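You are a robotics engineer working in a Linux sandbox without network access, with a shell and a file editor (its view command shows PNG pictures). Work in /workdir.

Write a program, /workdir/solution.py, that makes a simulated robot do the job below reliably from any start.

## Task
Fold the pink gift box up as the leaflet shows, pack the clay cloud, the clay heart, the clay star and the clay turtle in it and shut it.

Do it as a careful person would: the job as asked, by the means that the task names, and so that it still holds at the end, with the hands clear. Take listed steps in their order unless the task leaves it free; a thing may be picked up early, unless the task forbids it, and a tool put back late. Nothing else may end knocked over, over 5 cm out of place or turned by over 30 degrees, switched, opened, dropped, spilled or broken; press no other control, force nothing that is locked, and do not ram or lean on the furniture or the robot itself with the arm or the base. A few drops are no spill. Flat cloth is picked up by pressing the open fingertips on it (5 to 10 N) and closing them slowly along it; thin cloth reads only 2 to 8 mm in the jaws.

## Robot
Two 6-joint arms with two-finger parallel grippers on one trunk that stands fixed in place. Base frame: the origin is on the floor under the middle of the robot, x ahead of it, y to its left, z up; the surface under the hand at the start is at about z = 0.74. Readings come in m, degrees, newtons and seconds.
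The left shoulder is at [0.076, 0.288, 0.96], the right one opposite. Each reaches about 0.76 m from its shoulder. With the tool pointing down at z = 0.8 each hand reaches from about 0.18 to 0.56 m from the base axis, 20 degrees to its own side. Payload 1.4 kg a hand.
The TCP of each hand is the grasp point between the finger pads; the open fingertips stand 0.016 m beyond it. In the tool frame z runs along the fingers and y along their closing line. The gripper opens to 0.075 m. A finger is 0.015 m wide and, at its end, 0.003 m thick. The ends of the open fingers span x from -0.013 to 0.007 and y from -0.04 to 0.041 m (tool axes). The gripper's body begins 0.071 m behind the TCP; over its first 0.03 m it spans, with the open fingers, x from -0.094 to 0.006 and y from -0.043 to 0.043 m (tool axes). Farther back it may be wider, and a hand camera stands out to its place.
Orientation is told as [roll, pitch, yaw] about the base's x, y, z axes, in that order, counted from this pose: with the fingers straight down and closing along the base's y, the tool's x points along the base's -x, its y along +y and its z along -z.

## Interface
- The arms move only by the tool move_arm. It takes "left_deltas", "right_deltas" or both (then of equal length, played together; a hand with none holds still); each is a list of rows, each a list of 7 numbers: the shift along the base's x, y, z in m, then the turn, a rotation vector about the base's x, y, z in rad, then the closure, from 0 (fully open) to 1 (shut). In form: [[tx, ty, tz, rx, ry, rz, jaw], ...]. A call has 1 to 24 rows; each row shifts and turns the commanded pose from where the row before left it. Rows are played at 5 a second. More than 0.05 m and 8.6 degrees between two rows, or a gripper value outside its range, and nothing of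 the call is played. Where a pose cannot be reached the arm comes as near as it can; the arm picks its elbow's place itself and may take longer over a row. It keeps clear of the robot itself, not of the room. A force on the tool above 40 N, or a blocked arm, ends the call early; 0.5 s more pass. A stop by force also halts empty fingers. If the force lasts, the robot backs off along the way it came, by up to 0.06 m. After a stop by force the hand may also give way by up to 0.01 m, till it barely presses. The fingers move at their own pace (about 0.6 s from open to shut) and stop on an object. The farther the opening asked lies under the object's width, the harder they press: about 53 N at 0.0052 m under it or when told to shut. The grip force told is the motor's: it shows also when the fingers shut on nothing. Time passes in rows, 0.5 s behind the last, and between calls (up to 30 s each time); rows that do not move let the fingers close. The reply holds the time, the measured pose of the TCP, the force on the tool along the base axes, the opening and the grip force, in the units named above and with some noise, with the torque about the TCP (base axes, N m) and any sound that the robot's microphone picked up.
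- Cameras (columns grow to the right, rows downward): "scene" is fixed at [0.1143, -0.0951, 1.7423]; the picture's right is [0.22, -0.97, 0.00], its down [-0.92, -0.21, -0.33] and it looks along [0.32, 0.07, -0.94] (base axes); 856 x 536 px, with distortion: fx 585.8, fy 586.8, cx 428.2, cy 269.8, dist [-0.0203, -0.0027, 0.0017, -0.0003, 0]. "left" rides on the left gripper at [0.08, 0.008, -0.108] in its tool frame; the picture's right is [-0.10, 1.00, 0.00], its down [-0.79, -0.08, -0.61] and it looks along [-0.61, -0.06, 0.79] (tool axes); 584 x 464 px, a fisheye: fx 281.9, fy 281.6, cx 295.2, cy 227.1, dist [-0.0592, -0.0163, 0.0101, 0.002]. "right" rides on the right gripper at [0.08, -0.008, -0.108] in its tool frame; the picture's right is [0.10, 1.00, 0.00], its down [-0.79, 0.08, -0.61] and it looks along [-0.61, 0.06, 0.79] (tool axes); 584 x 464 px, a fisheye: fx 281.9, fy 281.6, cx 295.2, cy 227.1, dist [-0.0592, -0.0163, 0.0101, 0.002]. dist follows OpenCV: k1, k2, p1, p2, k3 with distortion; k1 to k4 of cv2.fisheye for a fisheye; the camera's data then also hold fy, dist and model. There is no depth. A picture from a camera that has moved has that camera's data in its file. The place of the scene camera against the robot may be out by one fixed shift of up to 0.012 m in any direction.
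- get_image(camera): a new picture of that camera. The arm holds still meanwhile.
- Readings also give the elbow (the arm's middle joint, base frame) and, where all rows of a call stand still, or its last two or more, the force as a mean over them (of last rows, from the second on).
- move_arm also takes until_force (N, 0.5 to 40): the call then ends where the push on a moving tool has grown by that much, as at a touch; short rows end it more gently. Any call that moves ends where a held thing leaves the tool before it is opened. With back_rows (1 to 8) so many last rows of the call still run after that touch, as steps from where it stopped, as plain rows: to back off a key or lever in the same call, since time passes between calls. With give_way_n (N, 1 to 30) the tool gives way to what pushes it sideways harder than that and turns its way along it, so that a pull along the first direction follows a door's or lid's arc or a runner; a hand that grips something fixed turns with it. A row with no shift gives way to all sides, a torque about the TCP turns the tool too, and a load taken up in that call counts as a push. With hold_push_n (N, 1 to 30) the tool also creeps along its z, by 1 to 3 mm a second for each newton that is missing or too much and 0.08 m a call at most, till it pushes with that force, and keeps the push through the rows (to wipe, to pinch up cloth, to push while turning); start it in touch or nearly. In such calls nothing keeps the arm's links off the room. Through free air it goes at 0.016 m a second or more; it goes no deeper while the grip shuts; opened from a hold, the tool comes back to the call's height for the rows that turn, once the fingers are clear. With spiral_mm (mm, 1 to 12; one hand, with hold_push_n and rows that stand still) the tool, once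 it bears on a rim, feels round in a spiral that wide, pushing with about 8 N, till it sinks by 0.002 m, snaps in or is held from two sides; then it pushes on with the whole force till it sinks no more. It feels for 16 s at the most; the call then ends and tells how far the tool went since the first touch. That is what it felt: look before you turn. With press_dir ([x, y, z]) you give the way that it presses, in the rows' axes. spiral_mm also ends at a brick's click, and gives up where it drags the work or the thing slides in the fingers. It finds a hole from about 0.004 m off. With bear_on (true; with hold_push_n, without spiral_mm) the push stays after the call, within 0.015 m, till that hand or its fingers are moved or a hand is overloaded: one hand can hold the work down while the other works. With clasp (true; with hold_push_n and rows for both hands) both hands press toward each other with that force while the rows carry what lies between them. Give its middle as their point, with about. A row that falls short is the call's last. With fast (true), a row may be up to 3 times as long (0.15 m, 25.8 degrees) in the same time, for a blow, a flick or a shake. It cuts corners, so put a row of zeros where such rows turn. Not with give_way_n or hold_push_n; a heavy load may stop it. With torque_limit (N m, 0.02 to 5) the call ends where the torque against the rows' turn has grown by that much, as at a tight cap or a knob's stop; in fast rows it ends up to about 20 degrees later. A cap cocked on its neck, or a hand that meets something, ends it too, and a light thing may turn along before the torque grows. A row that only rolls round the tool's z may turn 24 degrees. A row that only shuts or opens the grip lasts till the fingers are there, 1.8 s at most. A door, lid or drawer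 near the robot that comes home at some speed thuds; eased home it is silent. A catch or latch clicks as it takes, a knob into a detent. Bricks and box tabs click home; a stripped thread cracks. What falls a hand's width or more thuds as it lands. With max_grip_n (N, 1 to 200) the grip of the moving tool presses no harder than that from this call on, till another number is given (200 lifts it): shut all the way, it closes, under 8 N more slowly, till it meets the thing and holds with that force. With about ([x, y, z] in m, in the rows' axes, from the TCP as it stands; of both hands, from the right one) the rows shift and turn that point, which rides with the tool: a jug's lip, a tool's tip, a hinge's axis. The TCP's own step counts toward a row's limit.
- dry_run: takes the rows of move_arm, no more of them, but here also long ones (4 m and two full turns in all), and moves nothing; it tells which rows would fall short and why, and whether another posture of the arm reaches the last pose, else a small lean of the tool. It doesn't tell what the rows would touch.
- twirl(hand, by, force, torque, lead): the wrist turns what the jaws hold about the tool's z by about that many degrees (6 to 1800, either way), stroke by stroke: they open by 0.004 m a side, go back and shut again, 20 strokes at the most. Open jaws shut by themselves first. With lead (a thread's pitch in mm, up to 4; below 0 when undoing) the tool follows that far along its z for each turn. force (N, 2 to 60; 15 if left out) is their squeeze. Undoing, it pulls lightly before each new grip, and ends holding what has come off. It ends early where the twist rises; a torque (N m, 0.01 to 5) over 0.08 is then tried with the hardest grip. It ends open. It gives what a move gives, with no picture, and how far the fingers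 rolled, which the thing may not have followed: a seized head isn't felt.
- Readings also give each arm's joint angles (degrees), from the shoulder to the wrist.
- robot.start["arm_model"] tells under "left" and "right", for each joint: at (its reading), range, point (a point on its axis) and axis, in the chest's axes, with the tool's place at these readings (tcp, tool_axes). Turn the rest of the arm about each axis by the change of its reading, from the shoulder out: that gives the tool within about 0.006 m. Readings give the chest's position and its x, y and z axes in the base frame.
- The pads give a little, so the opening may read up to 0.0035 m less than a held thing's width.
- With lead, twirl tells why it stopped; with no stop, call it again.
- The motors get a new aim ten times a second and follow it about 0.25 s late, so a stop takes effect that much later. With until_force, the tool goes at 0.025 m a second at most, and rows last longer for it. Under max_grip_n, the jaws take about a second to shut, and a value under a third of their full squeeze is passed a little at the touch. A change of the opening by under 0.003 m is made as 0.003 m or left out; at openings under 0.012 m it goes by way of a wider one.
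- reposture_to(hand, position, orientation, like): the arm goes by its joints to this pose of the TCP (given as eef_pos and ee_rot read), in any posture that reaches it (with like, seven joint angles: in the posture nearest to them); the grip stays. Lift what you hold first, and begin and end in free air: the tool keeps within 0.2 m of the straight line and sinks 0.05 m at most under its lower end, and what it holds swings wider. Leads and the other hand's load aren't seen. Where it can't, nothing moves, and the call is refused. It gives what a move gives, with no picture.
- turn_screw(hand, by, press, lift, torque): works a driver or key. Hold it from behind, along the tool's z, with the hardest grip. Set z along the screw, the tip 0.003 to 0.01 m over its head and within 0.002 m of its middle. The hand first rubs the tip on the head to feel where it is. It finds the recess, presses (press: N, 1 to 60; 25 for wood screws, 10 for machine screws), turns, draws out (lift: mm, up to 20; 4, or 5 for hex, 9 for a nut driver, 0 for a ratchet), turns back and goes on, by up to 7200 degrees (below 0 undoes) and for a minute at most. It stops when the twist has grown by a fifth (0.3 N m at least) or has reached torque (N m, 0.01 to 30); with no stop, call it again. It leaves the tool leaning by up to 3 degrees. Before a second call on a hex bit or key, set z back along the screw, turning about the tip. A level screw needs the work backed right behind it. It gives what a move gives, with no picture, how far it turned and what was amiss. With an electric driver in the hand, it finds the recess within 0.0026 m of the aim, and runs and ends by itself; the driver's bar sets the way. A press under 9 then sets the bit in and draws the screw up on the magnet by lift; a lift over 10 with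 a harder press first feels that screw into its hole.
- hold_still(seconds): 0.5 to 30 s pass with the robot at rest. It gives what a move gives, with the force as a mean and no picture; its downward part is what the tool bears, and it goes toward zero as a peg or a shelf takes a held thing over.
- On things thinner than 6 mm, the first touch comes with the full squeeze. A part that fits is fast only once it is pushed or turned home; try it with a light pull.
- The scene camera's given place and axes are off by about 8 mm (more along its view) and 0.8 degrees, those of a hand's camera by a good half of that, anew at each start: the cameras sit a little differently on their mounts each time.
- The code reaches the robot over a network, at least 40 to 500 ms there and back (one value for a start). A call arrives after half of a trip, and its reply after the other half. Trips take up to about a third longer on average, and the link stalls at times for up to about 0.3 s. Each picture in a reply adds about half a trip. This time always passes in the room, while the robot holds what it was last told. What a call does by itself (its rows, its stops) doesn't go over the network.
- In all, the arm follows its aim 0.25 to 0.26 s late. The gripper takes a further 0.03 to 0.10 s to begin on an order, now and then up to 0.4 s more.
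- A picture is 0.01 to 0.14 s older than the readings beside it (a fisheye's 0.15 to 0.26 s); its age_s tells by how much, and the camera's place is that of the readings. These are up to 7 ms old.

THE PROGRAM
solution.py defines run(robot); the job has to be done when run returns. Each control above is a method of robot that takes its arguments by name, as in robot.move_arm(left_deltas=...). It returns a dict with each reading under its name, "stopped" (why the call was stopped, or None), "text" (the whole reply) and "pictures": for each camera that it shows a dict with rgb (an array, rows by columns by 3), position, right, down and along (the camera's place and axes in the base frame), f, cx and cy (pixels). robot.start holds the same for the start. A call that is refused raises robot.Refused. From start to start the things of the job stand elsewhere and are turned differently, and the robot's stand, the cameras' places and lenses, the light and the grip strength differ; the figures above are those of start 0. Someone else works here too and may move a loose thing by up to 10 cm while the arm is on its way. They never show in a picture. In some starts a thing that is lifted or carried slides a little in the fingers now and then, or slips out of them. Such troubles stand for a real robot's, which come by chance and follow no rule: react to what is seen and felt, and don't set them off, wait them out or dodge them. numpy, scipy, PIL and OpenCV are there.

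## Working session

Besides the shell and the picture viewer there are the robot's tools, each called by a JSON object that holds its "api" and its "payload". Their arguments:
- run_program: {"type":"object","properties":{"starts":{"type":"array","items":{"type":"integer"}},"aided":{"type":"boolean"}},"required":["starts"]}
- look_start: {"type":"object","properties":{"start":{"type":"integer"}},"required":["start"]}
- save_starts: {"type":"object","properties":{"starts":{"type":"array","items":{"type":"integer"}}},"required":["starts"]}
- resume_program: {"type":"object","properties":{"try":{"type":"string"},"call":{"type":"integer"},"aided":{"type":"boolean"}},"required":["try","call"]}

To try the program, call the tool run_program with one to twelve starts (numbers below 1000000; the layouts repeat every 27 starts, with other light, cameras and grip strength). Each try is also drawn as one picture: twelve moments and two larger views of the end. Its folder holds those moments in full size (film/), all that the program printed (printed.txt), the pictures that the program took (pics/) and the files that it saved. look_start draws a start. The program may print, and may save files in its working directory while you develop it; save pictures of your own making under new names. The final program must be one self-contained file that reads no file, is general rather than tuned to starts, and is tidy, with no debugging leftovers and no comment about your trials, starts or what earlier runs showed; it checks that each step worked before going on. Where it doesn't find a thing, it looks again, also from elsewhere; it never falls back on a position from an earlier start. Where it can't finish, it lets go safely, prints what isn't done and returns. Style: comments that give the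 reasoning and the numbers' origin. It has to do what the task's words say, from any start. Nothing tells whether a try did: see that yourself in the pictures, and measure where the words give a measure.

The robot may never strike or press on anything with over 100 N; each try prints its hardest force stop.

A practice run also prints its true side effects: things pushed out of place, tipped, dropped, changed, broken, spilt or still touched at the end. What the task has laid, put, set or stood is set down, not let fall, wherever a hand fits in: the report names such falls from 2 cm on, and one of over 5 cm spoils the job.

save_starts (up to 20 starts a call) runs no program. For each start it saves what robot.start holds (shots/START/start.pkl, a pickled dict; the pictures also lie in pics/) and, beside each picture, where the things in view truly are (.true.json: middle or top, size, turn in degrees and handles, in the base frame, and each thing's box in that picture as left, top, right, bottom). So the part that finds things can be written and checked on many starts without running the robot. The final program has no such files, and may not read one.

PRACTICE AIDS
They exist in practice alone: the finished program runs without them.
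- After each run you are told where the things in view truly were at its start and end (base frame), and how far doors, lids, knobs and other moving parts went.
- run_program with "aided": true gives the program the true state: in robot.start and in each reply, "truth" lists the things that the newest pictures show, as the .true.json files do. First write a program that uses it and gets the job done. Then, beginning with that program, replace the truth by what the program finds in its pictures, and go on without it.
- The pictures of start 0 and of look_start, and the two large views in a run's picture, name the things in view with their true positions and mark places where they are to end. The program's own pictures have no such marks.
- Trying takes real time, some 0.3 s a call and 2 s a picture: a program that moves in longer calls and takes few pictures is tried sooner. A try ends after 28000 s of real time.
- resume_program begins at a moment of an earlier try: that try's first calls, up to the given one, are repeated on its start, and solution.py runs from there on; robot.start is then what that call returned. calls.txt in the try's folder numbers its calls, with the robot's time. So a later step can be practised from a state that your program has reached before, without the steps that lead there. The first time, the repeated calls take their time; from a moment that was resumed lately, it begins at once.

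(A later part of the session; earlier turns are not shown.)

```bash
cd /workdir; ls; wc -l src/*.py; cat dev/build.sh; cat dev/kin.sh
```

```text
MUJOCO_LOG.TXT
__pycache__
dev
old
pics
runs
shots
solution.py
src
start0
   189 src/a_base.py
   149 src/b_card.py
   320 src/c_arm.py
   487 src/d_sight.py
   474 src/e_work.py
   537 src/f_steps.py
   362 src/g_job.py
  2518 total
#!/bin/sh
# build.sh [python line with dev settings]   |   build.sh final
cd /workdir; cat src/[a-g]_*.py > solution.py
[ "$1" = final ] || { echo "$1" >> solution.py; cat dev/x_log.py >> solution.py; }
python3 -m py_compile solution.py
#!/bin/sh
cd /workdir; S="$1"; shift; for n in $S; do echo $n; done | xargs -P 2 -I{} sh -c "timeout 400 python3 dev/kin.py {} $* 2>&1 | tail -12"
```

```bash
cd /workdir; cat src/g_job.py
```

```text
# ---------------------------------------------------------------------------
# The figures, and the job as a whole
# ---------------------------------------------------------------------------
FIGURES = ("cloud", "heart", "star", "turtle")
YAWS = np.arange(0, 360, 15)
LOAD = [(0, 0, 0.004, 0.015)]  # a figure between the fingers, as a ball
LEANS = (0, 7, 14)  # a dome tends to squirt out of jaws that lean, so a lean costs much
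FIGURE_GRIP = 12


def grasps(places, yaws, lean):
    """Poses that have the middle of the pads at a figure's flanks, and the fingers' lowest corner on the table."""
    sin, cos = sincos(yaws)
    behind = np.interp(lean, [0, 54], [0.011, -0.002]) * np.column_stack([cos, sin, 0 * sin])
    return upright((places - behind) * [1, 1, 0] + TABLE * UP, yaws, lean) @ shift([-0.006, 0, 0])


def remoteness(places):
    """How far places are from the middle of the ground that the card sweeps as it is turned round."""
    return norm(places[..., :2] - [0.44, -0.1])


def raised(tool, height):
    """A hand that leans far is near the end of its reach, so it also draws back as it rises."""
    level = tool[..., :3, 2] * [1, 1, 0]
    return shift(height * (UP - level * np.interp(norm(level), [0.45, 0.7], [0, 0.7])[..., None])) @ tool


def over(tool):
    """The camera is to see the figure from above, also when the hand leans."""
    return raised(tool, np.interp(tool[2, 2], [-1, -0.6], [0.05, 0.095]))


class Packer(Folder):
    def __init__(self, robot):
        super().__init__(robot)
        self.left_end = self.right_end = None  # between these the table is known to bear a figure
        self.aside = None  # at this remoteness a figure is out of the card's way
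        self.left_lying = set()  # figures for which there is no better place
        self.packer = None  # the arm for which the open box has been placed
        self.set_down = set(FIGURES)  # all but those that have slipped out of a hand since

    def best_pose(self, arm, name, tools, opening, costs):
        """Of these poses at the table, the best one, and its score."""
        margins = np.min([self.margin(arm, raised(tools, height)) for height in (0.01, 0.07)]
                         + [(arm.spare(tools) + 2) / 15], 0)
        hand, figures, best = hand_balls(opening), self.figure_balls(name), (-np.inf, None)
        other = self.other(arm)
        parked = other.balls(other.solve(parking(other))[0])
        for index in np.argsort(np.where(margins > 0, costs - margins, np.inf))[:200]:
            if margins[index] <= 0 or margins[index] - costs[index] <= best[0]:
                break
            balls = arm.balls(arm.solve(tools[index])[0], hand)
            margin = min(margins[index], apart(balls, figures) / 0.008 + 0.5 + 4 * self.fickle, apart(balls, parked) / 0.04 - 1.5,
                         (self.from_room(balls[:, :3]) - balls[:, 3]).min() / 0.02,
                         self.card.clearance(balls[balls[:, 2] - balls[:, 3] > TABLE + 0.012]) / 0.009)
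            if margin > 0 and margin - costs[index] > best[0]:
                best = margin - costs[index], tools[index]
        return best

    def plan_drag(self, name):
        """A hand, its pose with the fingertips on the figure's far flank, and the way to pull."""
        place, others = self.figures[name].place, self.figure_balls(name)
        arm = min(self.arms, key=lambda arm: norm((place - arm.chain.foot)[:2]))
        out = np.degrees(np.arctan2(*(place - arm.chain.foot)[1::-1]))
        pulls = []
        for angle, length in itertools.product(range(-170, 181, 10), np.arange(0.04, 0.3, 0.02)):
            end = place - length * about(UP, out + angle) @ AHEAD
            path = np.column_stack([np.linspace(place, end, 12)[1:], np.full(11, Figure.radius)])
            if self.right_end < end[1] < self.left_end + 0.01 and end[0] > 0.24:
                crowded = max(0, -self.card.clearance(path)) + max(0, -apart(path, others)) \
                    + 0.2 * max(0, 0.02 - apart(path[-1:], others))
                # An upright hand reaches 0.44 m with ease, and keeps off the stand from x = 0.3 on.
                amiss = max(0, norm((end - arm.chain.foot)[:2]) - 0.44) + 3 * max(0, 0.3 - end[0])
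                pulls.append((6 * amiss + abs(angle) / 250 + length + 90 * crowded + self.fickle * self.chance.random(),
                              angle, length))
        # At the very end of reach the camera would touch the table first, unless the hand rolls.
        leans, rolls, shares, beyond = np.array(list(itertools.product(
            range(12, 66, 4), (0, -25, 25, -50, 50), (0, 0.5, 1), (0.022, 0.014, 0.008, 0.003, -0.002)))).T
        for _, angle, length in sorted(pulls)[:40]:
            pull, headings = -length * about(UP, out + angle) @ AHEAD, out + shares * angle
            tips = place - beyond[:, None] * unit(pull)
            tools = upright(tips, headings + rolls, leans, headings + 180) @ shift([-0.006, 0, 0])
            costs = 40 * (0.022 - beyond) + np.abs(rolls) / 200 + leans / 150 + (1 - shares) * abs(angle) / 200
            costs[self.margin(arm, shift(pull) @ raised(tools, 0.01)) < 0] = np.inf
            tool = self.best_pose(arm, name, tools, 0.014, costs)[1]
            if tool is not None:
                return arm, tool, pull
        raise Trouble(f"no way to reach the {name}")

    def look_at(self, name, plan, opening):
        """Goes over the figure as plan(arms) tells, looks, and follows it if it is elsewhere; gives the last plan."""
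        arm, tool, more = plan(self.arms)
        self.park(self.other(arm))
        for number in range(4):
            before = self.figures[name].place
            self.travel(arm, over(tool), opening)
            self.figures[name].spread = 0.05
            if name not in self.look(arm, strict=False):
                raise Trouble(f"the {name} is not where it was seen")
            if number and norm(self.figures[name].place - before) < 0.012:
                return arm, shift(self.figures[name].place - before) @ tool, more
            arm, tool, more = plan([arm])
            if norm(gap(over(tool), arm.tool) * [1, 1, 1, 0.03, 0.03, 0.03]) < 0.03:
                return arm, tool, more
        raise Trouble(f"the {name} does not stay where it was seen")

    def drag(self, name):
        """Rakes a figure nearer. Two fingertips a little apart keep it between them; a rolled hand uses them shut."""
        arm, tool, pull = self.look_at(name, lambda arms: self.plan_drag(name), 0.045)
        self.move({arm: Aim(raised(tool, 0.028), opening=0.014 * (abs(tool[2, 1]) < 0.1))}, rest=1)
        self.settle(arm, 0.002)
        self.loosely(arm, [Aim(shift(0.015 * UP) @ tool), Aim(tool, -2.5 * UP)], step=0.006, rest=2)
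        pulling = 1.5 * unit(pull) - 2.5 * UP
        self.loosely(arm, [Aim(tool, pulling), Aim(shift(pull) @ tool, pulling)], step=0.008)
        self.figures[name].place[:2] += pull[:2]
        self.figures[name].spread = 0.05
        end = shift(pull) @ tool
        self.loosely(arm, [Aim(shift(0.03 * UP) @ end), Aim(over(end), opening=0.045)])
        self.believe(self.card, 0.005)
        self.look(arm, strict=False)

    def plan_grasp(self, name, arm, lean):
        figure = self.figures[name]
        turns = np.abs((YAWS - np.degrees(np.arctan2(*-arm.tool[1::-1, 0])) + 180) % 360 - 180) / 900
        costs = [figure.awkwardness(yaw) for yaw in YAWS] + turns + self.fickle * self.chance.random(len(YAWS))
        return self.best_pose(arm, name, grasps(figure.place, YAWS, lean), 0.07, costs)

    def plan_carry(self, name, spots, costs, arms):
        """A hand, a grasp, and where it sets the figure down; it leans alike both times, so the figure lands flat."""
        places, yaws, plans = np.repeat(spots, len(YAWS[::2]), 0), np.tile(YAWS[::2], len(spots)), []
        for arm, lean in itertools.product(arms, LEANS):
            first, grasp = self.plan_grasp(name, arm, lean)
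            if grasp is not None:
                second, down = self.best_pose(arm, name, grasps(places, yaws, lean), 0.048,
                                              np.repeat(costs, len(YAWS[::2])))
                if down is not None:
                    plans.append((first + second - lean / 14, arm, grasp, down))
        if not plans:
            raise Trouble(f"no way to carry the {name}")
        return max(plans, key=lambda plan: plan[0])[1:]

    def carry(self, name, targets):
        """Takes a figure to the best of the spots that targets() gives with their costs."""
        def within_reach():
            return max(self.plan_grasp(name, arm, lean)[0] - lean / 14 for arm in self.arms for lean in LEANS) > -0.5

        for left in range(6, -1, -1):
            try:
                if within_reach() or not left:
                    arm, grasp, down = self.look_at(name, lambda arms: self.plan_carry(name, *targets(), arms), 0.07)
                    break
            except Trouble:
                # A near look may show that it is just too far out after all.
                if within_reach() or not left:
                    raise
            self.drag(name)
        self.move({arm: Aim(raised(grasp, 0.022))}, rest=1)
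        self.settle(arm, 0.002)
        self.touch_down(arm, grasp)
        self.taken.add(name)
        self.set_down.discard(name)
        try:
            self.jaws(arm, 0, max_grip_n=FIGURE_GRIP)
            self.wait(0.7)
            self.check_figure(arm, name)
            self.move({arm: Aim(raised(grasp, 0.03))})
            self.check_figure(arm, name)
            inside = self.in_box(down[:3, 3])
            self.travel(arm, raised(down, 0.07 if inside else 0.03), load=LOAD)
            self.check_figure(arm, name)
            self.settle(arm, 0.003)
            self.touch_down(arm, shift(CARD * inside * UP) @ down)
            self.jaws(arm, min(OPEN, arm.opening + 0.014))
            self.set_down.add(name)
        finally:
            self.taken.discard(name)
            self.figures[name].place[:2], self.figures[name].spread = apply(arm.tool, TIP)[:2], 0.05
        self.move({arm: [Aim(raised(down, 0.025)), Aim(over(down))]})
        self.look(arm, strict=False)

    def touch_down(self, arm, tool):
        """The figures are domes, and are held only at their very foot; so the fingertips stay pressed on the table."""
        self.loosely(arm, [Aim(raised(tool, 0.008)), Aim(tool), Aim(tool, -4 * UP)], step=0.004, rest=1)

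    @staticmethod
    def check_figure(arm, name):
        if not 0.012 < arm.opening < 0.06:
            raise Trouble(f"the {name} is not in the {arm.name} hand")

    def put_aside(self, name):
        """The card needs the whole middle of the table. A hand takes the figure as far from that as it can."""
        def targets():
            spots = np.array(list(itertools.product(np.arange(0.24, 0.55, 0.025), np.arange(
                self.left_end, self.right_end, -0.025), [TABLE + FIGURE_HEIGHT / 2])))
            others = cdist(spots, self.figure_balls(name)[:, :3]).min(1, initial=1)
            card = np.array([self.card.clearance(np.array([[*spot, 0]])) for spot in spots])
            # Short of that, any place will do from which the left hand can take it on; also the box's floor.
            on_floor = (np.abs(apply(inverse(self.card.frame), spots)[:, :2]) < 0.05).all(1)
            there = remoteness(spots) > self.aside + 0.02
            onward = (spots[:, 1] > self.figures[name].place[1] + 0.03) & (spots[:, 0] < 0.5)
            free = (others > 0.062) & ((card > 0.04) | on_floor) & (self.from_room(spots) > 0.055) & (there | onward)
            if not free.any():
                self.left_lying.add(name)
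                raise Trouble(f"no free place for the {name}")
            far = 4 * np.maximum(0, norm((spots - self.left.chain.foot)[:, :2]) - 0.42)
            costs = np.where(there, 3 * (remoteness(spots).max() - remoteness(spots)), 0.75 + far) + 0.7 * spots[:, 0]
            return spots[free], costs[free]

        targets()
        self.carry(name, targets)

    def pack(self, name):
        shape = self.shape()
        corners = np.array([(x, y, FIGURE_HEIGHT / 2) for x in (-0.028, 0.03) for y in (-0.031, 0.031)])
        arm = self.arms[int(self.figures[name].place[1] < 0)]
        if name not in self.packed() and (arm is not self.packer or self.fickle):
            ways = [Way(arm, upright(np.array([[0, -0.03, 0.01], [0, 0.03, 0.01], [0, 0, 0.09]]), yaw, lean), [shape] * 3,
                        0.045, ["floor"]) for yaw in range(0, 360, 30) for lean in (0, 12)]
            self.bring(self.choose(ways, slides=self.any_slides()))
            self.packer = arm
        self.let_go()

        def targets():
            spots = np.array([corner + [x, y, 0] for corner in corners for x in (-0.007, 0, 0.007) for y in (-0.007, 0, 0.007)])
            spots = apply(self.card.frame, spots)
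            others = cdist(spots, self.figure_balls(name)[:, :3]).min(1, initial=1)
            # The corners far from the hand are filled first, and well out, so that room is left for the rest.
            costs = 2 * (spots - self.card.frame[:3, 3]) @ unit(self.figures[name].place - self.card.frame[:3, 3]) \
                - 12 * norm((spots - self.card.frame[:3, 3])[:, :2]) + 40 * np.maximum(0, 0.055 - others)
            return spots[others > 0.04], costs[others > 0.04]

        self.carry(name, targets)


class Job(Packer):
    def views(self, arm):
        """Poses from which a hand sees the table from several sides, and then whatever stands at its back."""
        s = arm.side
        return [upright([0.4, 0.12 * s, 0.93], 0, 20), upright([0.38, 0.13 * s, 0.85], -65 * s, 20),
                upright([0.4, 0.08 * s, 0.86], 0, 35, 90 * s), upright([0.4, 0.05 * s, 0.86], -20 * s, 0),
                upright([0.42, 0.08 * s, 0.98], 12 * s, 52), upright([0.42, 0.3 * s, 0.98], -8 * s, 52)]

    def survey(self):
        """Finds blank, figures and leaflet. The blank's known cut also shows how the arms' readings err."""
        self.park(*self.arms)
        pictures = [self.picture(None)]
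        for arm in self.arms:
            for tool in self.views(arm):
                self.travel(arm, tool, OPEN)
                pictures.append(self.picture(arm))
            self.park(arm)
            self.mount_camera(arm, [picture for picture in pictures if picture.arm is arm])
        self.find_blank(pictures[:2] + pictures[7:] + pictures[2:7])
        for picture in pictures:
            self.spot_figures(picture)
        self.bounds(self.find_leaflet(pictures))

    def bounds(self, printed):
        """Room and table go at least as far to the left as the things on it, and the leaflet's print."""
        seen = [figure.place[1] + 0.06 for figure in self.figures.values()]
        left = max(*seen, *printed[:, 1], self.card.rims()[:, 1].max() + 0.03)
        self.room[1], self.left_end = max(self.room[1], left), min(0.41, left - 0.06)
        self.right_end = min(min(seen) - 0.065, self.card.rims()[:, 1].min() - 0.025)
        # The card reaches 0.33 m from its floor's middle; a narrow table has no place so far from it.
        self.aside = min(0.38, self.left_end + 0.09)
        if self.leaflet is not None and self.leaflet[0][0, 1] < -0.7:
            self.room[0] = min(-0.45, self.right_end - 0.04)  # the leaflet has its back to a wall

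    def withdraw(self):
        """Takes the load off both hands, lowers the card or a figure to what is under it, and lets everything go."""
        holder, self.holder = self.holder, None
        for arm in sorted(self.arms, key=lambda arm: bool(holder) and arm is holder.arm):
            with contextlib.suppress(Trouble):
                self.move({arm: Aim(arm.tool, opening=arm.wanted_opening)})
                if holder and arm is holder.arm:
                    self.move({arm: Aim(self.card.frames[holder.wall] @ holder.grip)})
                elif arm.wanted_opening == 0 and arm.opening > 0.016:
                    self.move({arm: Aim(shift((TABLE - apply(arm.tool, TIP)[2]) * UP) @ arm.tool)}, until_force=8)
            with contextlib.suppress(Trouble):
                if arm.wanted_opening < arm.opening - 0.001 or apply(arm.tool, TIP)[2] < TABLE + 0.07 \
                        or self.card and self.card.clearance(arm.balls()) < 0.012:
                    self.open_and_leave(arm)
                arm.rebase()

    def next_step(self):
        """What the card and the figures call for next, in the leaflet's order: its name, the deed, and its creases."""
        if self.card is None:
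            return "finding the things", self.survey, []
        angles = self.card.angles
        if not self.taken and len(self.figures) < len(FIGURES):
            return "finding the figures", self.look_round, []
        if max(angles.values()) < 10:
            for name in sorted(self.figures, key=lambda name: -self.figures[name].place[1]):
                if remoteness(self.figures[name].place) < self.aside and name not in self.left_lying:
                    return f"putting the {name} aside", lambda: self.put_aside(name), []
        if not self.locked:
            low, high = sorted(SIDES, key=angles.get)
            if angles[high] < 45 and angles[low] < SCOOPED:
                return "raising the first side", self.first_side, SIDES
            if angles[low] < 68:
                name = low if angles[high] >= 68 else high
                return f"raising the {name}", lambda: self.side(name), SIDES
        flat_back = angles["back"] < 20 and max(angles[name] for name in WINGS) < 45
        ears = [name for name in FOLDS if name.endswith("ear") and angles[name] < (83 if "back" in name else 66)]
        if ears and flat_back:
            return f"folding {len(ears)} ears", lambda: self.ears(ears), ears
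        if not self.locked:
            if angles["front"] < 20:
                return "raising the front", self.raise_front, ["front"]
            return "rolling the front over", self.front, ["front", "rim", "inner"]
        if not self.taken:
            if flat_back:
                return "raising the back", self.back, ["back", *BACK_EARS]
            for name in WINGS:
                if angles[name] < (86 if angles["flap"] < 45 else 75):
                    return f"bending the {name}", lambda: self.wing(name), [name, "back", "lid"]
            if angles["flap"] < 60:
                return "bending the flap", self.flap, ["flap", "back", "lid"]
            for name in sorted(self.figures, key=lambda name: self.figures[name].place[1]):
                if not self.in_box(self.figures[name].place) or name not in self.set_down:
                    return f"packing the {name}", lambda: self.pack(name), []
            self.taken = set(FIGURES)
        if angles["back"] + angles["lid"] < INSIDE - 3:
            return "shutting the lid", self.shut, ["back", "lid", "flap"]
        if angles["back"] + angles["lid"] < 177:
            return "pressing the lid home", self.press_lid, ["back", "lid"]
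        return None

    def work(self):
        """Does the job; gives the step that could not be done, if any."""
        tries, failures = collections.Counter(), collections.Counter()
        while step := self.next_step():
            name, deed, creases = step
            if tries[name] >= 10 or failures[name] >= 7:
                return name
            self.fickle = 0.12 * min(failures[name], 4)
            tries[name] += 1
            try:
                deed()
            except Again:
                continue
            except Trouble as trouble:
                failures[name] += 1
                print(f"Trouble in {name}: {trouble}")
                self.withdraw()
                if self.card:
                    self.believe(self.card, 0.02, creases, 30)
                    with contextlib.suppress(Trouble):
                        self.look_round()
        return None


def run(robot):
    job = Job(robot)
    undone = job.work()
    job.withdraw()
    with contextlib.suppress(Trouble):
        job.park(*job.arms)
    print(f"Not done: {undone}, and what follows it." if undone else "The box is folded, packed and shut.")
```

```bash
cd /workdir; cat src/e_work.py
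```

```text
# ---------------------------------------------------------------------------
# Choosing how and where to do a piece of work, and bringing the card there
# ---------------------------------------------------------------------------
HOVER = 0.045  # a hand comes in from this far behind its grip
SIDES = ("left side", "right side")
WINGS = ("left wing", "right wing")
BACK_EARS = ("left back ear", "right back ear")
AROUND = 0.045  # opening of jaws that go round a panel
WALLS = np.array([0.07, 0.072])  # half the room inside the box
REGRIP = 100  # added to the steps of a slide that takes more than one grip


def places_around(frame):
    """A grid of places (x, y, heading) where both hands reach the box's floor, and the index of this frame in it."""
    axes = []
    for here, low, high in zip(frame[:2, 3], (0.29, -0.21), (0.55, 0.13)):
        axes.append(here + 0.02 * np.arange(min(0, np.ceil((low - here) / 0.02)), max(0, (high - here) // 0.02) + 1))
    axes.append(flat_place(frame)[2] + np.arange(-150, 151, 10))
    index = tuple(np.abs(axis - here).argmin() for axis, here in zip(axes, flat_place(frame)))
    return np.stack(np.meshgrid(*axes, indexing="ij"), -1), index


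def flood(free, start):
    """How many steps lead from the start to each free node of a grid."""
    steps = np.full(free.shape, np.inf)
    steps[start] = 0
    while True:
        farther = np.where(free, np.minimum(steps, ndimage.minimum_filter(steps, 3, mode="nearest") + 1), steps)
        if (farther == steps).all():
            return steps
        steps = farther


def pinch(name, along, out, slant, flip):
    """A grip on a panel, in the axes of the flat blank, so far along its crease and out from it.

    The hand comes from the panel's free end, slanted toward the crease's y; flip tells on which side its camera is.
    """
    sin, cos = sincos(slant)
    x, z = flip * np.array([-sin, cos, 0]), -np.array([cos, sin, 0])
    return PANELS[name].axes @ pose(np.column_stack([x, np.cross(z, x), z]), [out, along, 0]) @ shift(-TIP)


def upright(tip, yaw, lean=0.0, toward=None):
    """Fingers down at a point; they lean to the camera's side, or toward a given heading."""
    toward = yaw + 180 if toward is None else toward
    tilt = about(UP, toward) @ about(LEFT, lean) @ about(UP, yaw - toward)
    return pose(tilt @ TOOL_DOWN, tip) @ shift(-TIP)


def parking(arm):
    """Out of the card's and the other hand's way."""
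    return upright([0.25, 0.32 * arm.side, 0.95], 10 * arm.side, 5)


class Way:
    """One way for one hand to take part in a piece of work: its poses, in the axes of the card's place."""

    def __init__(self, arm, tools, shapes, opening=0.003, touches=(), cost=0.0, **details):
        self.arm, self.shapes, self.touches, self.cost = arm, shapes, touches, cost
        self.tools = np.broadcast_to(tools, (len(shapes), 4, 4))
        self.openings = np.broadcast_to(opening, len(shapes))
        self.wall = self.grip = None
        self.loads = []  # aims with the forces that the hand will use, where these are large
        self.give = 0.11  # an arm that yields much farther to a load counts as blocked
        self.__dict__.update(details)


Plan = collections.namedtuple("Plan", "score way helper frame node slides")


class Worker(Sight):
    """Margins are shares of what is ample: 1 is all that one could wish, 0 is touch or the end of reach."""

    def __init__(self, robot):
        super().__init__(robot)
        self.chance = np.random.default_rng(0)
        self.fickle = 0.0  # how much chance there is in a choice; more after a failure

    def in_box(self, place):
        return self.locked and (np.abs(apply(inverse(self.card.frame), place)[:2]) < WALLS).all()

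    def packed(self):
        return [name for name, figure in self.figures.items() if self.in_box(figure.place)]

    def figure_balls(self, *but):
        return np.array([(*figure.place, figure.radius) for name, figure in self.figures.items()
                         if name not in but and name not in self.taken]).reshape(-1, 4)

    def margin(self, arm, tools):
        """Of reach, and of room toward stand, leaflet, wall and table."""
        margin = np.atleast_1d(arm.spare(tools) / 15)
        good = margin > 0
        places, radii = apply(np.reshape(tools, margin.shape + (4, 4))[good], BULK[:, :3]), BULK[:, 3]
        margin[good] = np.min([margin[good], (from_stand(places) - radii).min(-1) / 0.025,
                               (self.from_room(places) - radii).min(-1) / 0.04,
                               (places[..., 2] - radii - TABLE)[:, :-1].min(-1) / 0.015], 0)
        return np.minimum(margin, 1)

    def card_margin(self, shapes, frames):
        """How clear the card, in these shapes, is of leaflet, figures and stand in each of these places."""
        rims = np.vstack([shape.rims() for shape in shapes])
        outline = rims[cv2.convexHull(rims[:, :2].astype("float32"), returnPoints=False)[:, 0]]
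        outline = np.linspace(outline, np.roll(outline, 1, 0), 4, endpoint=False).reshape(-1, 3)
        points = apply(frames, outline)
        margin = np.minimum(self.from_room(points).min(-1), points[..., 0].min(-1) - 0.1) / 0.02
        if rims[:, 2].max() > 0.12:
            margin = np.minimum(margin, apply(frames, rims[rims[:, 2] > 0.12])[..., 0].min(-1) / 0.02 - STAND[0] / 0.02)
        for *place, radius in self.figure_balls(*self.packed()):
            local = apply(inverse(frames), np.array(place))
            margin = np.minimum(margin, (cdist(local[:, :2], rims[:, :2]).min(1) - radius) / 0.02)
        return np.minimum(margin, 1)

    def own_margin(self, way):
        """Of the hand toward the card. Fingertips have to come near it, so they count as thinner."""
        margin = 1.0
        for tool, shape, opening in zip(way.tools, way.shapes, way.openings):
            hand = hand_balls(opening)
            hand[:, 3] -= np.interp(hand[:, 2], [-0.045, -0.015], [0, 0.009])
            margin = min(margin, shape.clearance(moved(hand, tool), way.touches) / 0.012)
        return margin

    def margins(self, way, frames):
        margin = np.full(len(frames), self.own_margin(way))
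        for tool in np.unique(way.tools, axis=0):
            good = margin > 0
            if good.any():
                margin[good] = np.minimum(margin[good], self.margin(way.arm, frames[good] @ tool))
        for load in way.loads:
            good = margin > 0
            if good.any() and load.force.any():
                # Under a load the pose asked for lies beyond the true one, and the robot keeps that one off its stand.
                aim = load.within(frames[good])
                asked = way.arm.chain.forward(way.arm.bearing(aim) + way.arm.offsets)[0]
                margin[good] = np.min([margin[good], (way.give - norm((asked - aim.tool)[:, :3, 3])) / 0.03,
                                       (from_stand(apply(asked, BULK[:, :3])) - BULK[:, 3]).min(-1) / 0.025], 0)
        return margin

    def joint_margin(self, ways, shapes, frame):
        """Of whole arms toward each other, the card and the figures."""
        margin, figures = 1, self.figure_balls(*self.packed())
        for way in ways:
            # In a wide turn the wrist may pass through poses that it cannot take.
            halves = [between(a, b, share) for a, b in zip(way.tools, way.tools[1:]) for share in (0.25, 0.5, 0.75)]
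            margin = min(margin, (way.arm.spare(frame @ np.array(halves or way.tools)).min() + 1) / 8)
        for number, shape in enumerate(shapes):
            # A way with one pose keeps it; one with fewer poses than there are shapes has left by then.
            arms = [way.arm.balls(way.arm.solve(frame @ way.tools[number % len(way.tools)])[0],
                                  hand_balls(way.openings[number % len(way.tools)]))
                    for way in ways if not 1 < len(way.tools) <= number]
            for balls in arms:
                # Fingers are meant to come near the card; their roots may lie against it.
                stout = moved(balls[balls[:, 3] > 0.0095], inverse(frame))
                stout[:, 3] -= 0.009 * (stout[:, 3] < 0.013)
                margin = min(margin, shape.clearance(stout) / 0.012, apart(balls, figures) / 0.01,
                             (self.from_room(balls[:, :3]) - balls[:, 3]).min() / 0.02)
            if len(arms) == 2:
                margin = min(margin, (apart(*arms) - 0.01) / 0.04)
        if len(ways) == 2 and margin > 0:
            # In a wide turn a hand may sweep through the other one.
            for number in range(1, len(shapes)):
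                pairs = [way.tools[[min(n, len(way.tools) - 1) for n in (number - 1, number)]] for way in ways]
                count = 1 + int(np.degrees(norm(gap(*pairs[0])[3:])) / 22)
                for share in np.arange(1, count) / count:
                    arms = [way.arm.balls(way.arm.solve(frame @ between(*pair, share))[0], hand_balls(way.openings[-1]))
                            for way, pair in zip(ways, pairs)]
                    margin = min(margin, (apart(*arms) - 0.01) / 0.04)
        if len(ways) == 2 and all(way.loads for way in ways) and margin > 0:
            # The robot keeps the poses that are asked for apart, and under a load these lie far beyond the true ones.
            for aims in itertools.product(ways[0].loads, ways[1].loads[:1]):
                arms = [way.arm.balls(way.arm.bearing(aim.within(frame)) + way.arm.offsets, hand_balls(way.openings[0]))
                        for way, aim in zip(ways, aims)]
                margin = min(margin, apart(*arms) / 0.08)
        return margin

    def robot_allows(self, ways, frame):
        """The robot keeps its arms farther apart than their shapes need, and goes by the poses asked for; ask it."""
        aims = [way.loads or [Aim(tool) for tool in way.tools] for way in ways]
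        count = len(aims[0]) if ways[1].loads or len(aims[1]) == 1 else min(map(len, aims))
        rows = {}
        for way, some in zip(ways, aims):
            arm = way.arm
            tools = [arm.command] + [arm.chain.forward(arm.bearing(aim.within(frame)))[0]
                                     for aim in [Aim(way.tools[0])] + [some[n if len(some) >= count else 0] for n in range(count)]]
            rows[arm.name + "_deltas"] = [[*map(float, gap(a, b)), 0.5] for a, b in zip(tools, tools[1:])]
        try:
            text = self.robot.dry_run(**rows)["text"]
        except self.robot.Refused:
            return True
        return "other arm" not in text or "(row 1:" in text

    def taking_margin(self, way, frame):
        """Of a hand that comes to a new grip on a wall, while the other is parked."""
        if way.cost == 0:
            return 1
        other, shapes = self.other(way.arm), way.shapes[:1] * 2
        taking = Way(way.arm, [way.tools[0], backed(way.tools[0], HOVER)], shapes, 0.036, way.touches)
        parked = Way(other, inverse(frame) @ parking(other), shapes, OPEN)
        return min(self.margins(taking, frame[None])[0], self.joint_margin([taking, parked], shapes, frame))

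    def roomy_places(self):
        """The grid of places as frames, the card's node in it, and where the card has room."""
        places, here = places_around(self.card.frame)
        frames = place_at(*np.moveaxis(places, -1, 0))
        room = self.card_margin([self.shape()], frames.reshape(-1, 4, 4)).reshape(places.shape[:3])
        return frames, here, room >= min(0.3, room[here] - 0.1)

    def slides(self, grips):
        """For each of these grips that can be had now: in how many steps it slides the card to each place."""
        frames, here, roomy = self.roomy_places()
        found = []
        for way in grips:
            if self.taking_margin(way, frames[here]) > 0.2:
                reach = np.full(roomy.shape, -np.inf)
                reach[roomy] = self.margin(way.arm, frames[roomy] @ way.tools[0])
                found.append((way, flood(reach >= min(0.3, reach[here] - 0.1), here), reach))
        return found

    def choose(self, ways, helps=(), slides=()):
        """The best of these ways, the best help by the other hand, and the best place that the card can be slid to."""
        places, here = places_around(self.card.frame)
        steps = np.min([flood(np.zeros(places.shape[:3], bool), here)] + [slide[1] for slide in slides], 0)
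        nodes = np.argwhere(steps < np.inf)
        frames = place_at(*places[tuple(nodes.T)].T)
        room = self.card_margin([s for way in ways[:1] + ways[-1:] for s in way.shapes], frames) if slides else np.ones(1)
        nodes, frames, room = nodes[room > 0], frames[room > 0], room[room > 0]
        # Sliding the card far costs time and is a risk; so is a new grip.
        away = norm(nodes - here)
        toll = (0.018 * away + 0.04 * (away > 0) + 0.15 * (steps[tuple(nodes.T)] >= REGRIP)
                + self.fickle * self.chance.random(len(nodes)))

        def rated(candidates):
            found = [(way, np.minimum(room, self.margins(way, frames))) for way in candidates]
            return [(way, margin, way.cost + self.fickle * self.chance.random())
                    for way, margin in found if margin.max(initial=0) > 0]

        options = []
        helpers = rated(helps) if helps else [(None, room, 0)]
        for (way, first, cost), (helper, second, more) in itertools.product(rated(ways), helpers):
            if helper is None or helper.arm is not way.arm:
                margin = np.minimum(first, second)
                best = np.argmax(np.where(margin > 0, margin - toll, -9))
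                if margin[best] > 0:
                    options.append((margin[best], toll[best] + cost + more, way, helper, best))
        checked = []
        for margin, cost, way, helper, best in sorted(options, key=lambda option: option[1] - option[0])[:1200]:
            if sum(plan.score >= margin - cost for plan in checked) >= 12:
                break
            margin = min(margin, self.joint_margin([way, helper] if helper else [way], way.shapes, frames[best]))
            if margin > 0 and helper and helper.wall:
                margin = min(margin, 3 * self.taking_margin(helper, frames[best]))
            if margin > 0:
                checked.append(Plan(margin - cost, way, helper, frames[best], tuple(nodes[best]), slides))
        for plan in sorted(checked, key=lambda plan: -plan.score)[:40]:
            if plan.helper is None or self.robot_allows([plan.way, plan.helper], plan.frame):
                return plan
        raise Trouble("no way to reach it")

    @staticmethod
    def best_of(planner, choices):
        plans = []
        for choice in choices:
            with contextlib.suppress(Trouble):
                plans.append(planner(choice))
        if not plans:
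            raise Trouble("no way to reach it")
        return max(plans, key=lambda plan: plan.score)

    def shape(self):
        """The card as it is, in the axes of its place."""
        return Card(np.eye(4), self.card.angles)

    def wall_grips(self, walls, shapes=None, arms=None):
        """Ways to hold the card by a standing wall; the present one is the cheapest."""
        shapes = shapes or [self.shape()]
        grips = []
        for arm, wall, along, slant, flip in itertools.product(
                arms or self.arms, walls, (-0.025, 0.025), (-42, -28, -12, 12, 28, 42), (1, -1)):
            if flip * slant > -20:
                grips.append((arm, wall, pinch(wall, along, 0.026, slant, flip), 0.15))
        if self.holder and self.holder.wall in walls and self.holder.arm in (arms or self.arms):
            grips.append((self.holder.arm, self.holder.wall, self.holder.grip, 0))
        return [Way(arm, [shape.frames[wall] @ grip for shape in shapes], shapes, 0.009 if wall == "front" else 0.003,
                    [wall] + ["rim", "inner", "left front ear", "right front ear"] * (wall == "front"),
                    cost, wall=wall, grip=grip) for arm, wall, grip, cost in grips]

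    def any_slides(self):
        """After a failure, a last entry without a grip adds the places that take several slides."""
        grips = self.wall_grips(["front"] * self.locked + [name for name in SIDES if self.card.angles[name] > 45])
        if not grips:
            # Card clings to fingertips more than to the table, so the open jaws can slide and turn the flat blank.
            spots, shape = [(x, y, CARD) for x, y in ((0, 0), (0, 0.04), (0, -0.04), (0.08, 0))], self.shape()
            grips = [Way(arm, tool, [shape], 0.07, NAMES, 0.15, loads=[Aim(tool, -10 * UP)])
                     for arm, spot, yaw, lean in itertools.product(self.arms, spots, range(0, 360, 45), (0, 20))
                     for tool in [upright(spot, yaw, lean)]]
        slides = self.slides(grips)
        if slides and self.fickle:
            _, here, roomy = self.roomy_places()
            slides.append((None, REGRIP + flood(roomy, here), roomy))
        return slides

    def travel(self, arm, tool, opening=None, load=(), card=None):
        """Through free air, by the joints, to a pose in the base frame; load is what the hand holds, as balls."""
        end, spare = arm.solve(tool)
        if spare < 0:
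            raise Trouble(f"the {arm.name} hand cannot reach that far")
        opening = arm.wanted_opening if opening is None else opening
        hand = np.vstack([hand_balls(opening), *load])
        other, figures, card = self.other(arm).balls(), self.figure_balls(), card or self.card

        def clearance(joints):
            balls = arm.balls(joints, hand)
            places, radii = balls[:, :3], balls[:, 3]
            stand = np.where(places[:, 2] - radii < 1.0, from_stand(places), 1)  # the upper arm rises from it
            fixed = np.min([places[:, 2] - TABLE, stand, self.from_room(places) - 0.005], 0) - radii
            return min(fixed.min(), apart(balls, figures),
                       apart(balls, other) - 0.03, card.clearance(balls) if card else 1)

        if clearance(end) < -0.025:
            raise Trouble(f"there is no room for the {arm.name} hand")
        path, arm.trim = [arm.goal + arm.offsets], np.zeros(6)
        for joints in route(arm, end, clearance)[1:]:
            count = 1 + int(np.abs((joints - path[-1]) / [0.08, 0.08, 0.09, 0.11, 0.11, 0.13]).max())
            path += list(np.linspace(path[-1], joints, count + 1)[1:])
        # Jaws that opened within the box would bend its ears out.
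        free = next((n for n, joints in enumerate(path) if opening <= arm.wanted_opening or clearance(joints) > 0.012),
                    len(path) - 1)
        self.move({arm: [Aim(tool, opening=opening if n >= free else None)
                         for n, tool in enumerate(arm.chain.forward(np.array(path[1:] + path[-1:]))[0])]}, step=0.045)
        arm.rebase()

    def park(self, *arms):
        for arm in arms:
            if norm(gap(arm.aim.tool, parking(arm))[:3]) > 0.03:
                self.travel(arm, parking(arm))

    def look_round(self):
        """The card from the scene's camera and from both hands, and the figures anew."""
        self.park(*self.arms)
        for figure in self.figures.values():
            figure.spread = 0.05
        # The scene's camera is too far off to tell creases, but it shows where the hands are to look.
        pictures, before = [self.picture(None)], (self.state.copy(), self.covariance.copy())
        self.study(pictures, 0.24, 177)
        for arm in self.arms:
            for lean, yaw in ((25, -45), (10, -20), (20, 0)):
                place = np.clip(self.card.frame[:3, 3] + [-0.03, 0.09 * arm.side, 0.2], [0.3, -0.25, 0], [0.46, 0.2, 1])
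                with contextlib.suppress(Trouble):
                    self.travel(arm, upright(place, yaw * arm.side, lean), OPEN)
                    pictures.insert(0, self.picture(arm))
                    break
            self.park(arm)
        self.state, self.covariance = self.reset(PLACE, self.state[PLACE], [0.015, 0.015, 0.07], *before)
        found = self.study(pictures, 0.24, 177)
        for picture in pictures:
            self.spot_figures(picture)
        if not found:
            raise Trouble("the card is not to be made out")

    def on_card(self, aim):
        return (aim if isinstance(aim, Aim) else Aim(aim)).within(self.card.frame)

    def hover(self, arm, tool, opening):
        """Goes to a pose in the card's axes and looks; follows the card if it proves to be elsewhere."""
        for _ in range(3):
            self.travel(arm, self.card.frame @ tool, opening)
            self.look(arm)
            if norm(gap(arm.tool, self.card.frame @ tool)[:3]) < 0.02:
                return
        raise Trouble("the card is not where it was seen")

    def clamp(self, arm, aim=None):
        """Shuts the jaws on card. Empty they read 0, on one ply 2.3 mm."""
        arm.wanted_opening = 0
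        self.move({arm: aim or arm.aim}, step=0.004, rest=4, max_grip_n=50)
        self.check_grip(arm)

    @staticmethod
    def check_grip(arm):
        if not 0.001 < arm.opening < 0.013:
            raise Trouble(f"the {arm.name} hand has no hold of the card")

    def open_and_leave(self, arm):
        self.move({arm: Aim(arm.aim.tool, opening=arm.wanted_opening)})
        self.jaws(arm, np.clip(arm.opening + 0.014, 0.03, OPEN))
        tools = [backed(arm.aim.tool, distance) for distance in (0.015, 0.03, HOVER)]
        self.move({arm: [Aim(tool) for tool in tools if arm.spare(tool) > 0] or arm.aim}, step=0.015)

    def let_go(self):
        if self.holder:
            arm, self.holder = self.holder.arm, None
            self.open_and_leave(arm)
            self.believe(self.card)

    def take(self, way):
        if not (self.holder and self.holder.arm is way.arm and np.array_equal(self.holder.grip, way.grip)):
            self.let_go()
            self.park(self.other(way.arm))
            self.hover(way.arm, backed(self.shape().frames[way.wall] @ way.grip, HOVER), 0.036)
            self.move({way.arm: Aim(self.card.frames[way.wall] @ way.grip)})
            self.settle(way.arm, 0.003)
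            self.clamp(way.arm)
            self.holder = way

    def bring(self, plan):
        """Slides the card to the plan's place, if it is not there; then the helper takes its wall."""
        places, here = places_around(self.card.frame)
        if plan.node != here:
            goal, slides = plan.node, [slide for slide in plan.slides if slide[0]]
            if all(steps[goal] == np.inf for _, steps, _ in slides):
                # No one grip takes the card all the way, so it goes as far as one does.
                onward = flood(plan.slides[-1][2], goal)
                left = np.min([np.where(steps < np.inf, onward - 3 * reach, np.inf) for _, steps, reach in slides], 0)
                goal = np.unravel_index(left.argmin(), left.shape)

            def toll(slide):
                way, steps, reach = slide
                keeps = way.wall and plan.helper and plan.helper.wall == way.wall and plan.helper.arm is way.arm \
                    and np.array_equal(plan.helper.grip, way.grip)
                return 0.02 * steps[goal] + way.cost - 0.15 * bool(keeps) - 0.5 * min(reach[here], reach[goal])

            way, steps, _ = min((slide for slide in slides if slide[1][goal] < np.inf), key=toll)
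            path = [goal]
            while steps[path[0]] > 0:
                # Back through the flood, as near to the straight line as it allows.
                count, node = steps[path[0]], np.array(path[0])
                line = here + (goal - np.array(here)) * (count - 1) / steps[goal]
                before = [other for other in np.argwhere(steps == count - 1) if np.abs(other - node).max() == 1]
                path.insert(0, tuple(min(before, key=lambda other: norm(other - line))))
            self.slide(way, [place_at(*places[node]) for node in path])
            if goal != plan.node:
                raise Again
        if plan.helper and plan.helper.wall:
            self.take(plan.helper)

    def slide(self, way, frames):
        arm = way.arm
        if way.wall:
            self.take(way)
        self.park(self.other(arm))
        if not way.wall:
            self.press(way)
        held = inverse(self.card.frame) @ arm.aim.tool
        # The table's friction is 0.4 of what presses the card on it.
        down = 0 if way.wall else norm(arm.force)
        force = down * (0.4 * unit(frames[-1][:3, 3] - frames[0][:3, 3] + 1e-9) - UP)
        self.move({arm: [Aim(frame @ held, force) for frame in frames]}, step=0.02 if way.wall else 0.01, rest=1)
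        for name in self.packed():
            self.figures[name].place = apply(frames[-1] @ inverse(self.card.frame), self.figures[name].place)
        self.believe(self.card.at(frames[-1]), 0.008 if way.wall else 0.02)
        if way.wall:
            self.check_grip(arm)
        else:
            self.lift_off(arm)
            self.travel(arm, shift(0.08 * UP) @ arm.aim.tool)
            self.look(arm)

    def presses(self, spots, shapes, newtons, height=0.005):
        """Ways to hold the card down with shut fingertips."""
        flat = [name for name in NAMES if all(abs(shape.frames[name][2, 2]) > 0.99 for shape in shapes)]
        leans = [(0, 0)] + list(itertools.product((12, 24), range(0, 360, 45)))
        tools = [(upright([*spot, height], yaw, lean, toward), lean)
                 for spot, yaw, (lean, toward) in itertools.product(spots, range(0, 360, 45), leans)]
        return [Way(arm, tool, shapes, 0, flat, lean / 300, loads=[Aim(tool, -newtons * UP)])
                for arm in self.arms for tool, lean in tools]

    def press(self, way):
        self.hover(way.arm, backed(way.tools[0], 0.025), way.openings[0])
        self.move({way.arm: [self.on_card(way.tools[0]), self.on_card(way.loads[-1])]}, step=0.007)

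    def lift_off(self, arm):
        self.move({arm: [Aim(arm.aim.tool), Aim(backed(arm.aim.tool, 0.025))]})
```

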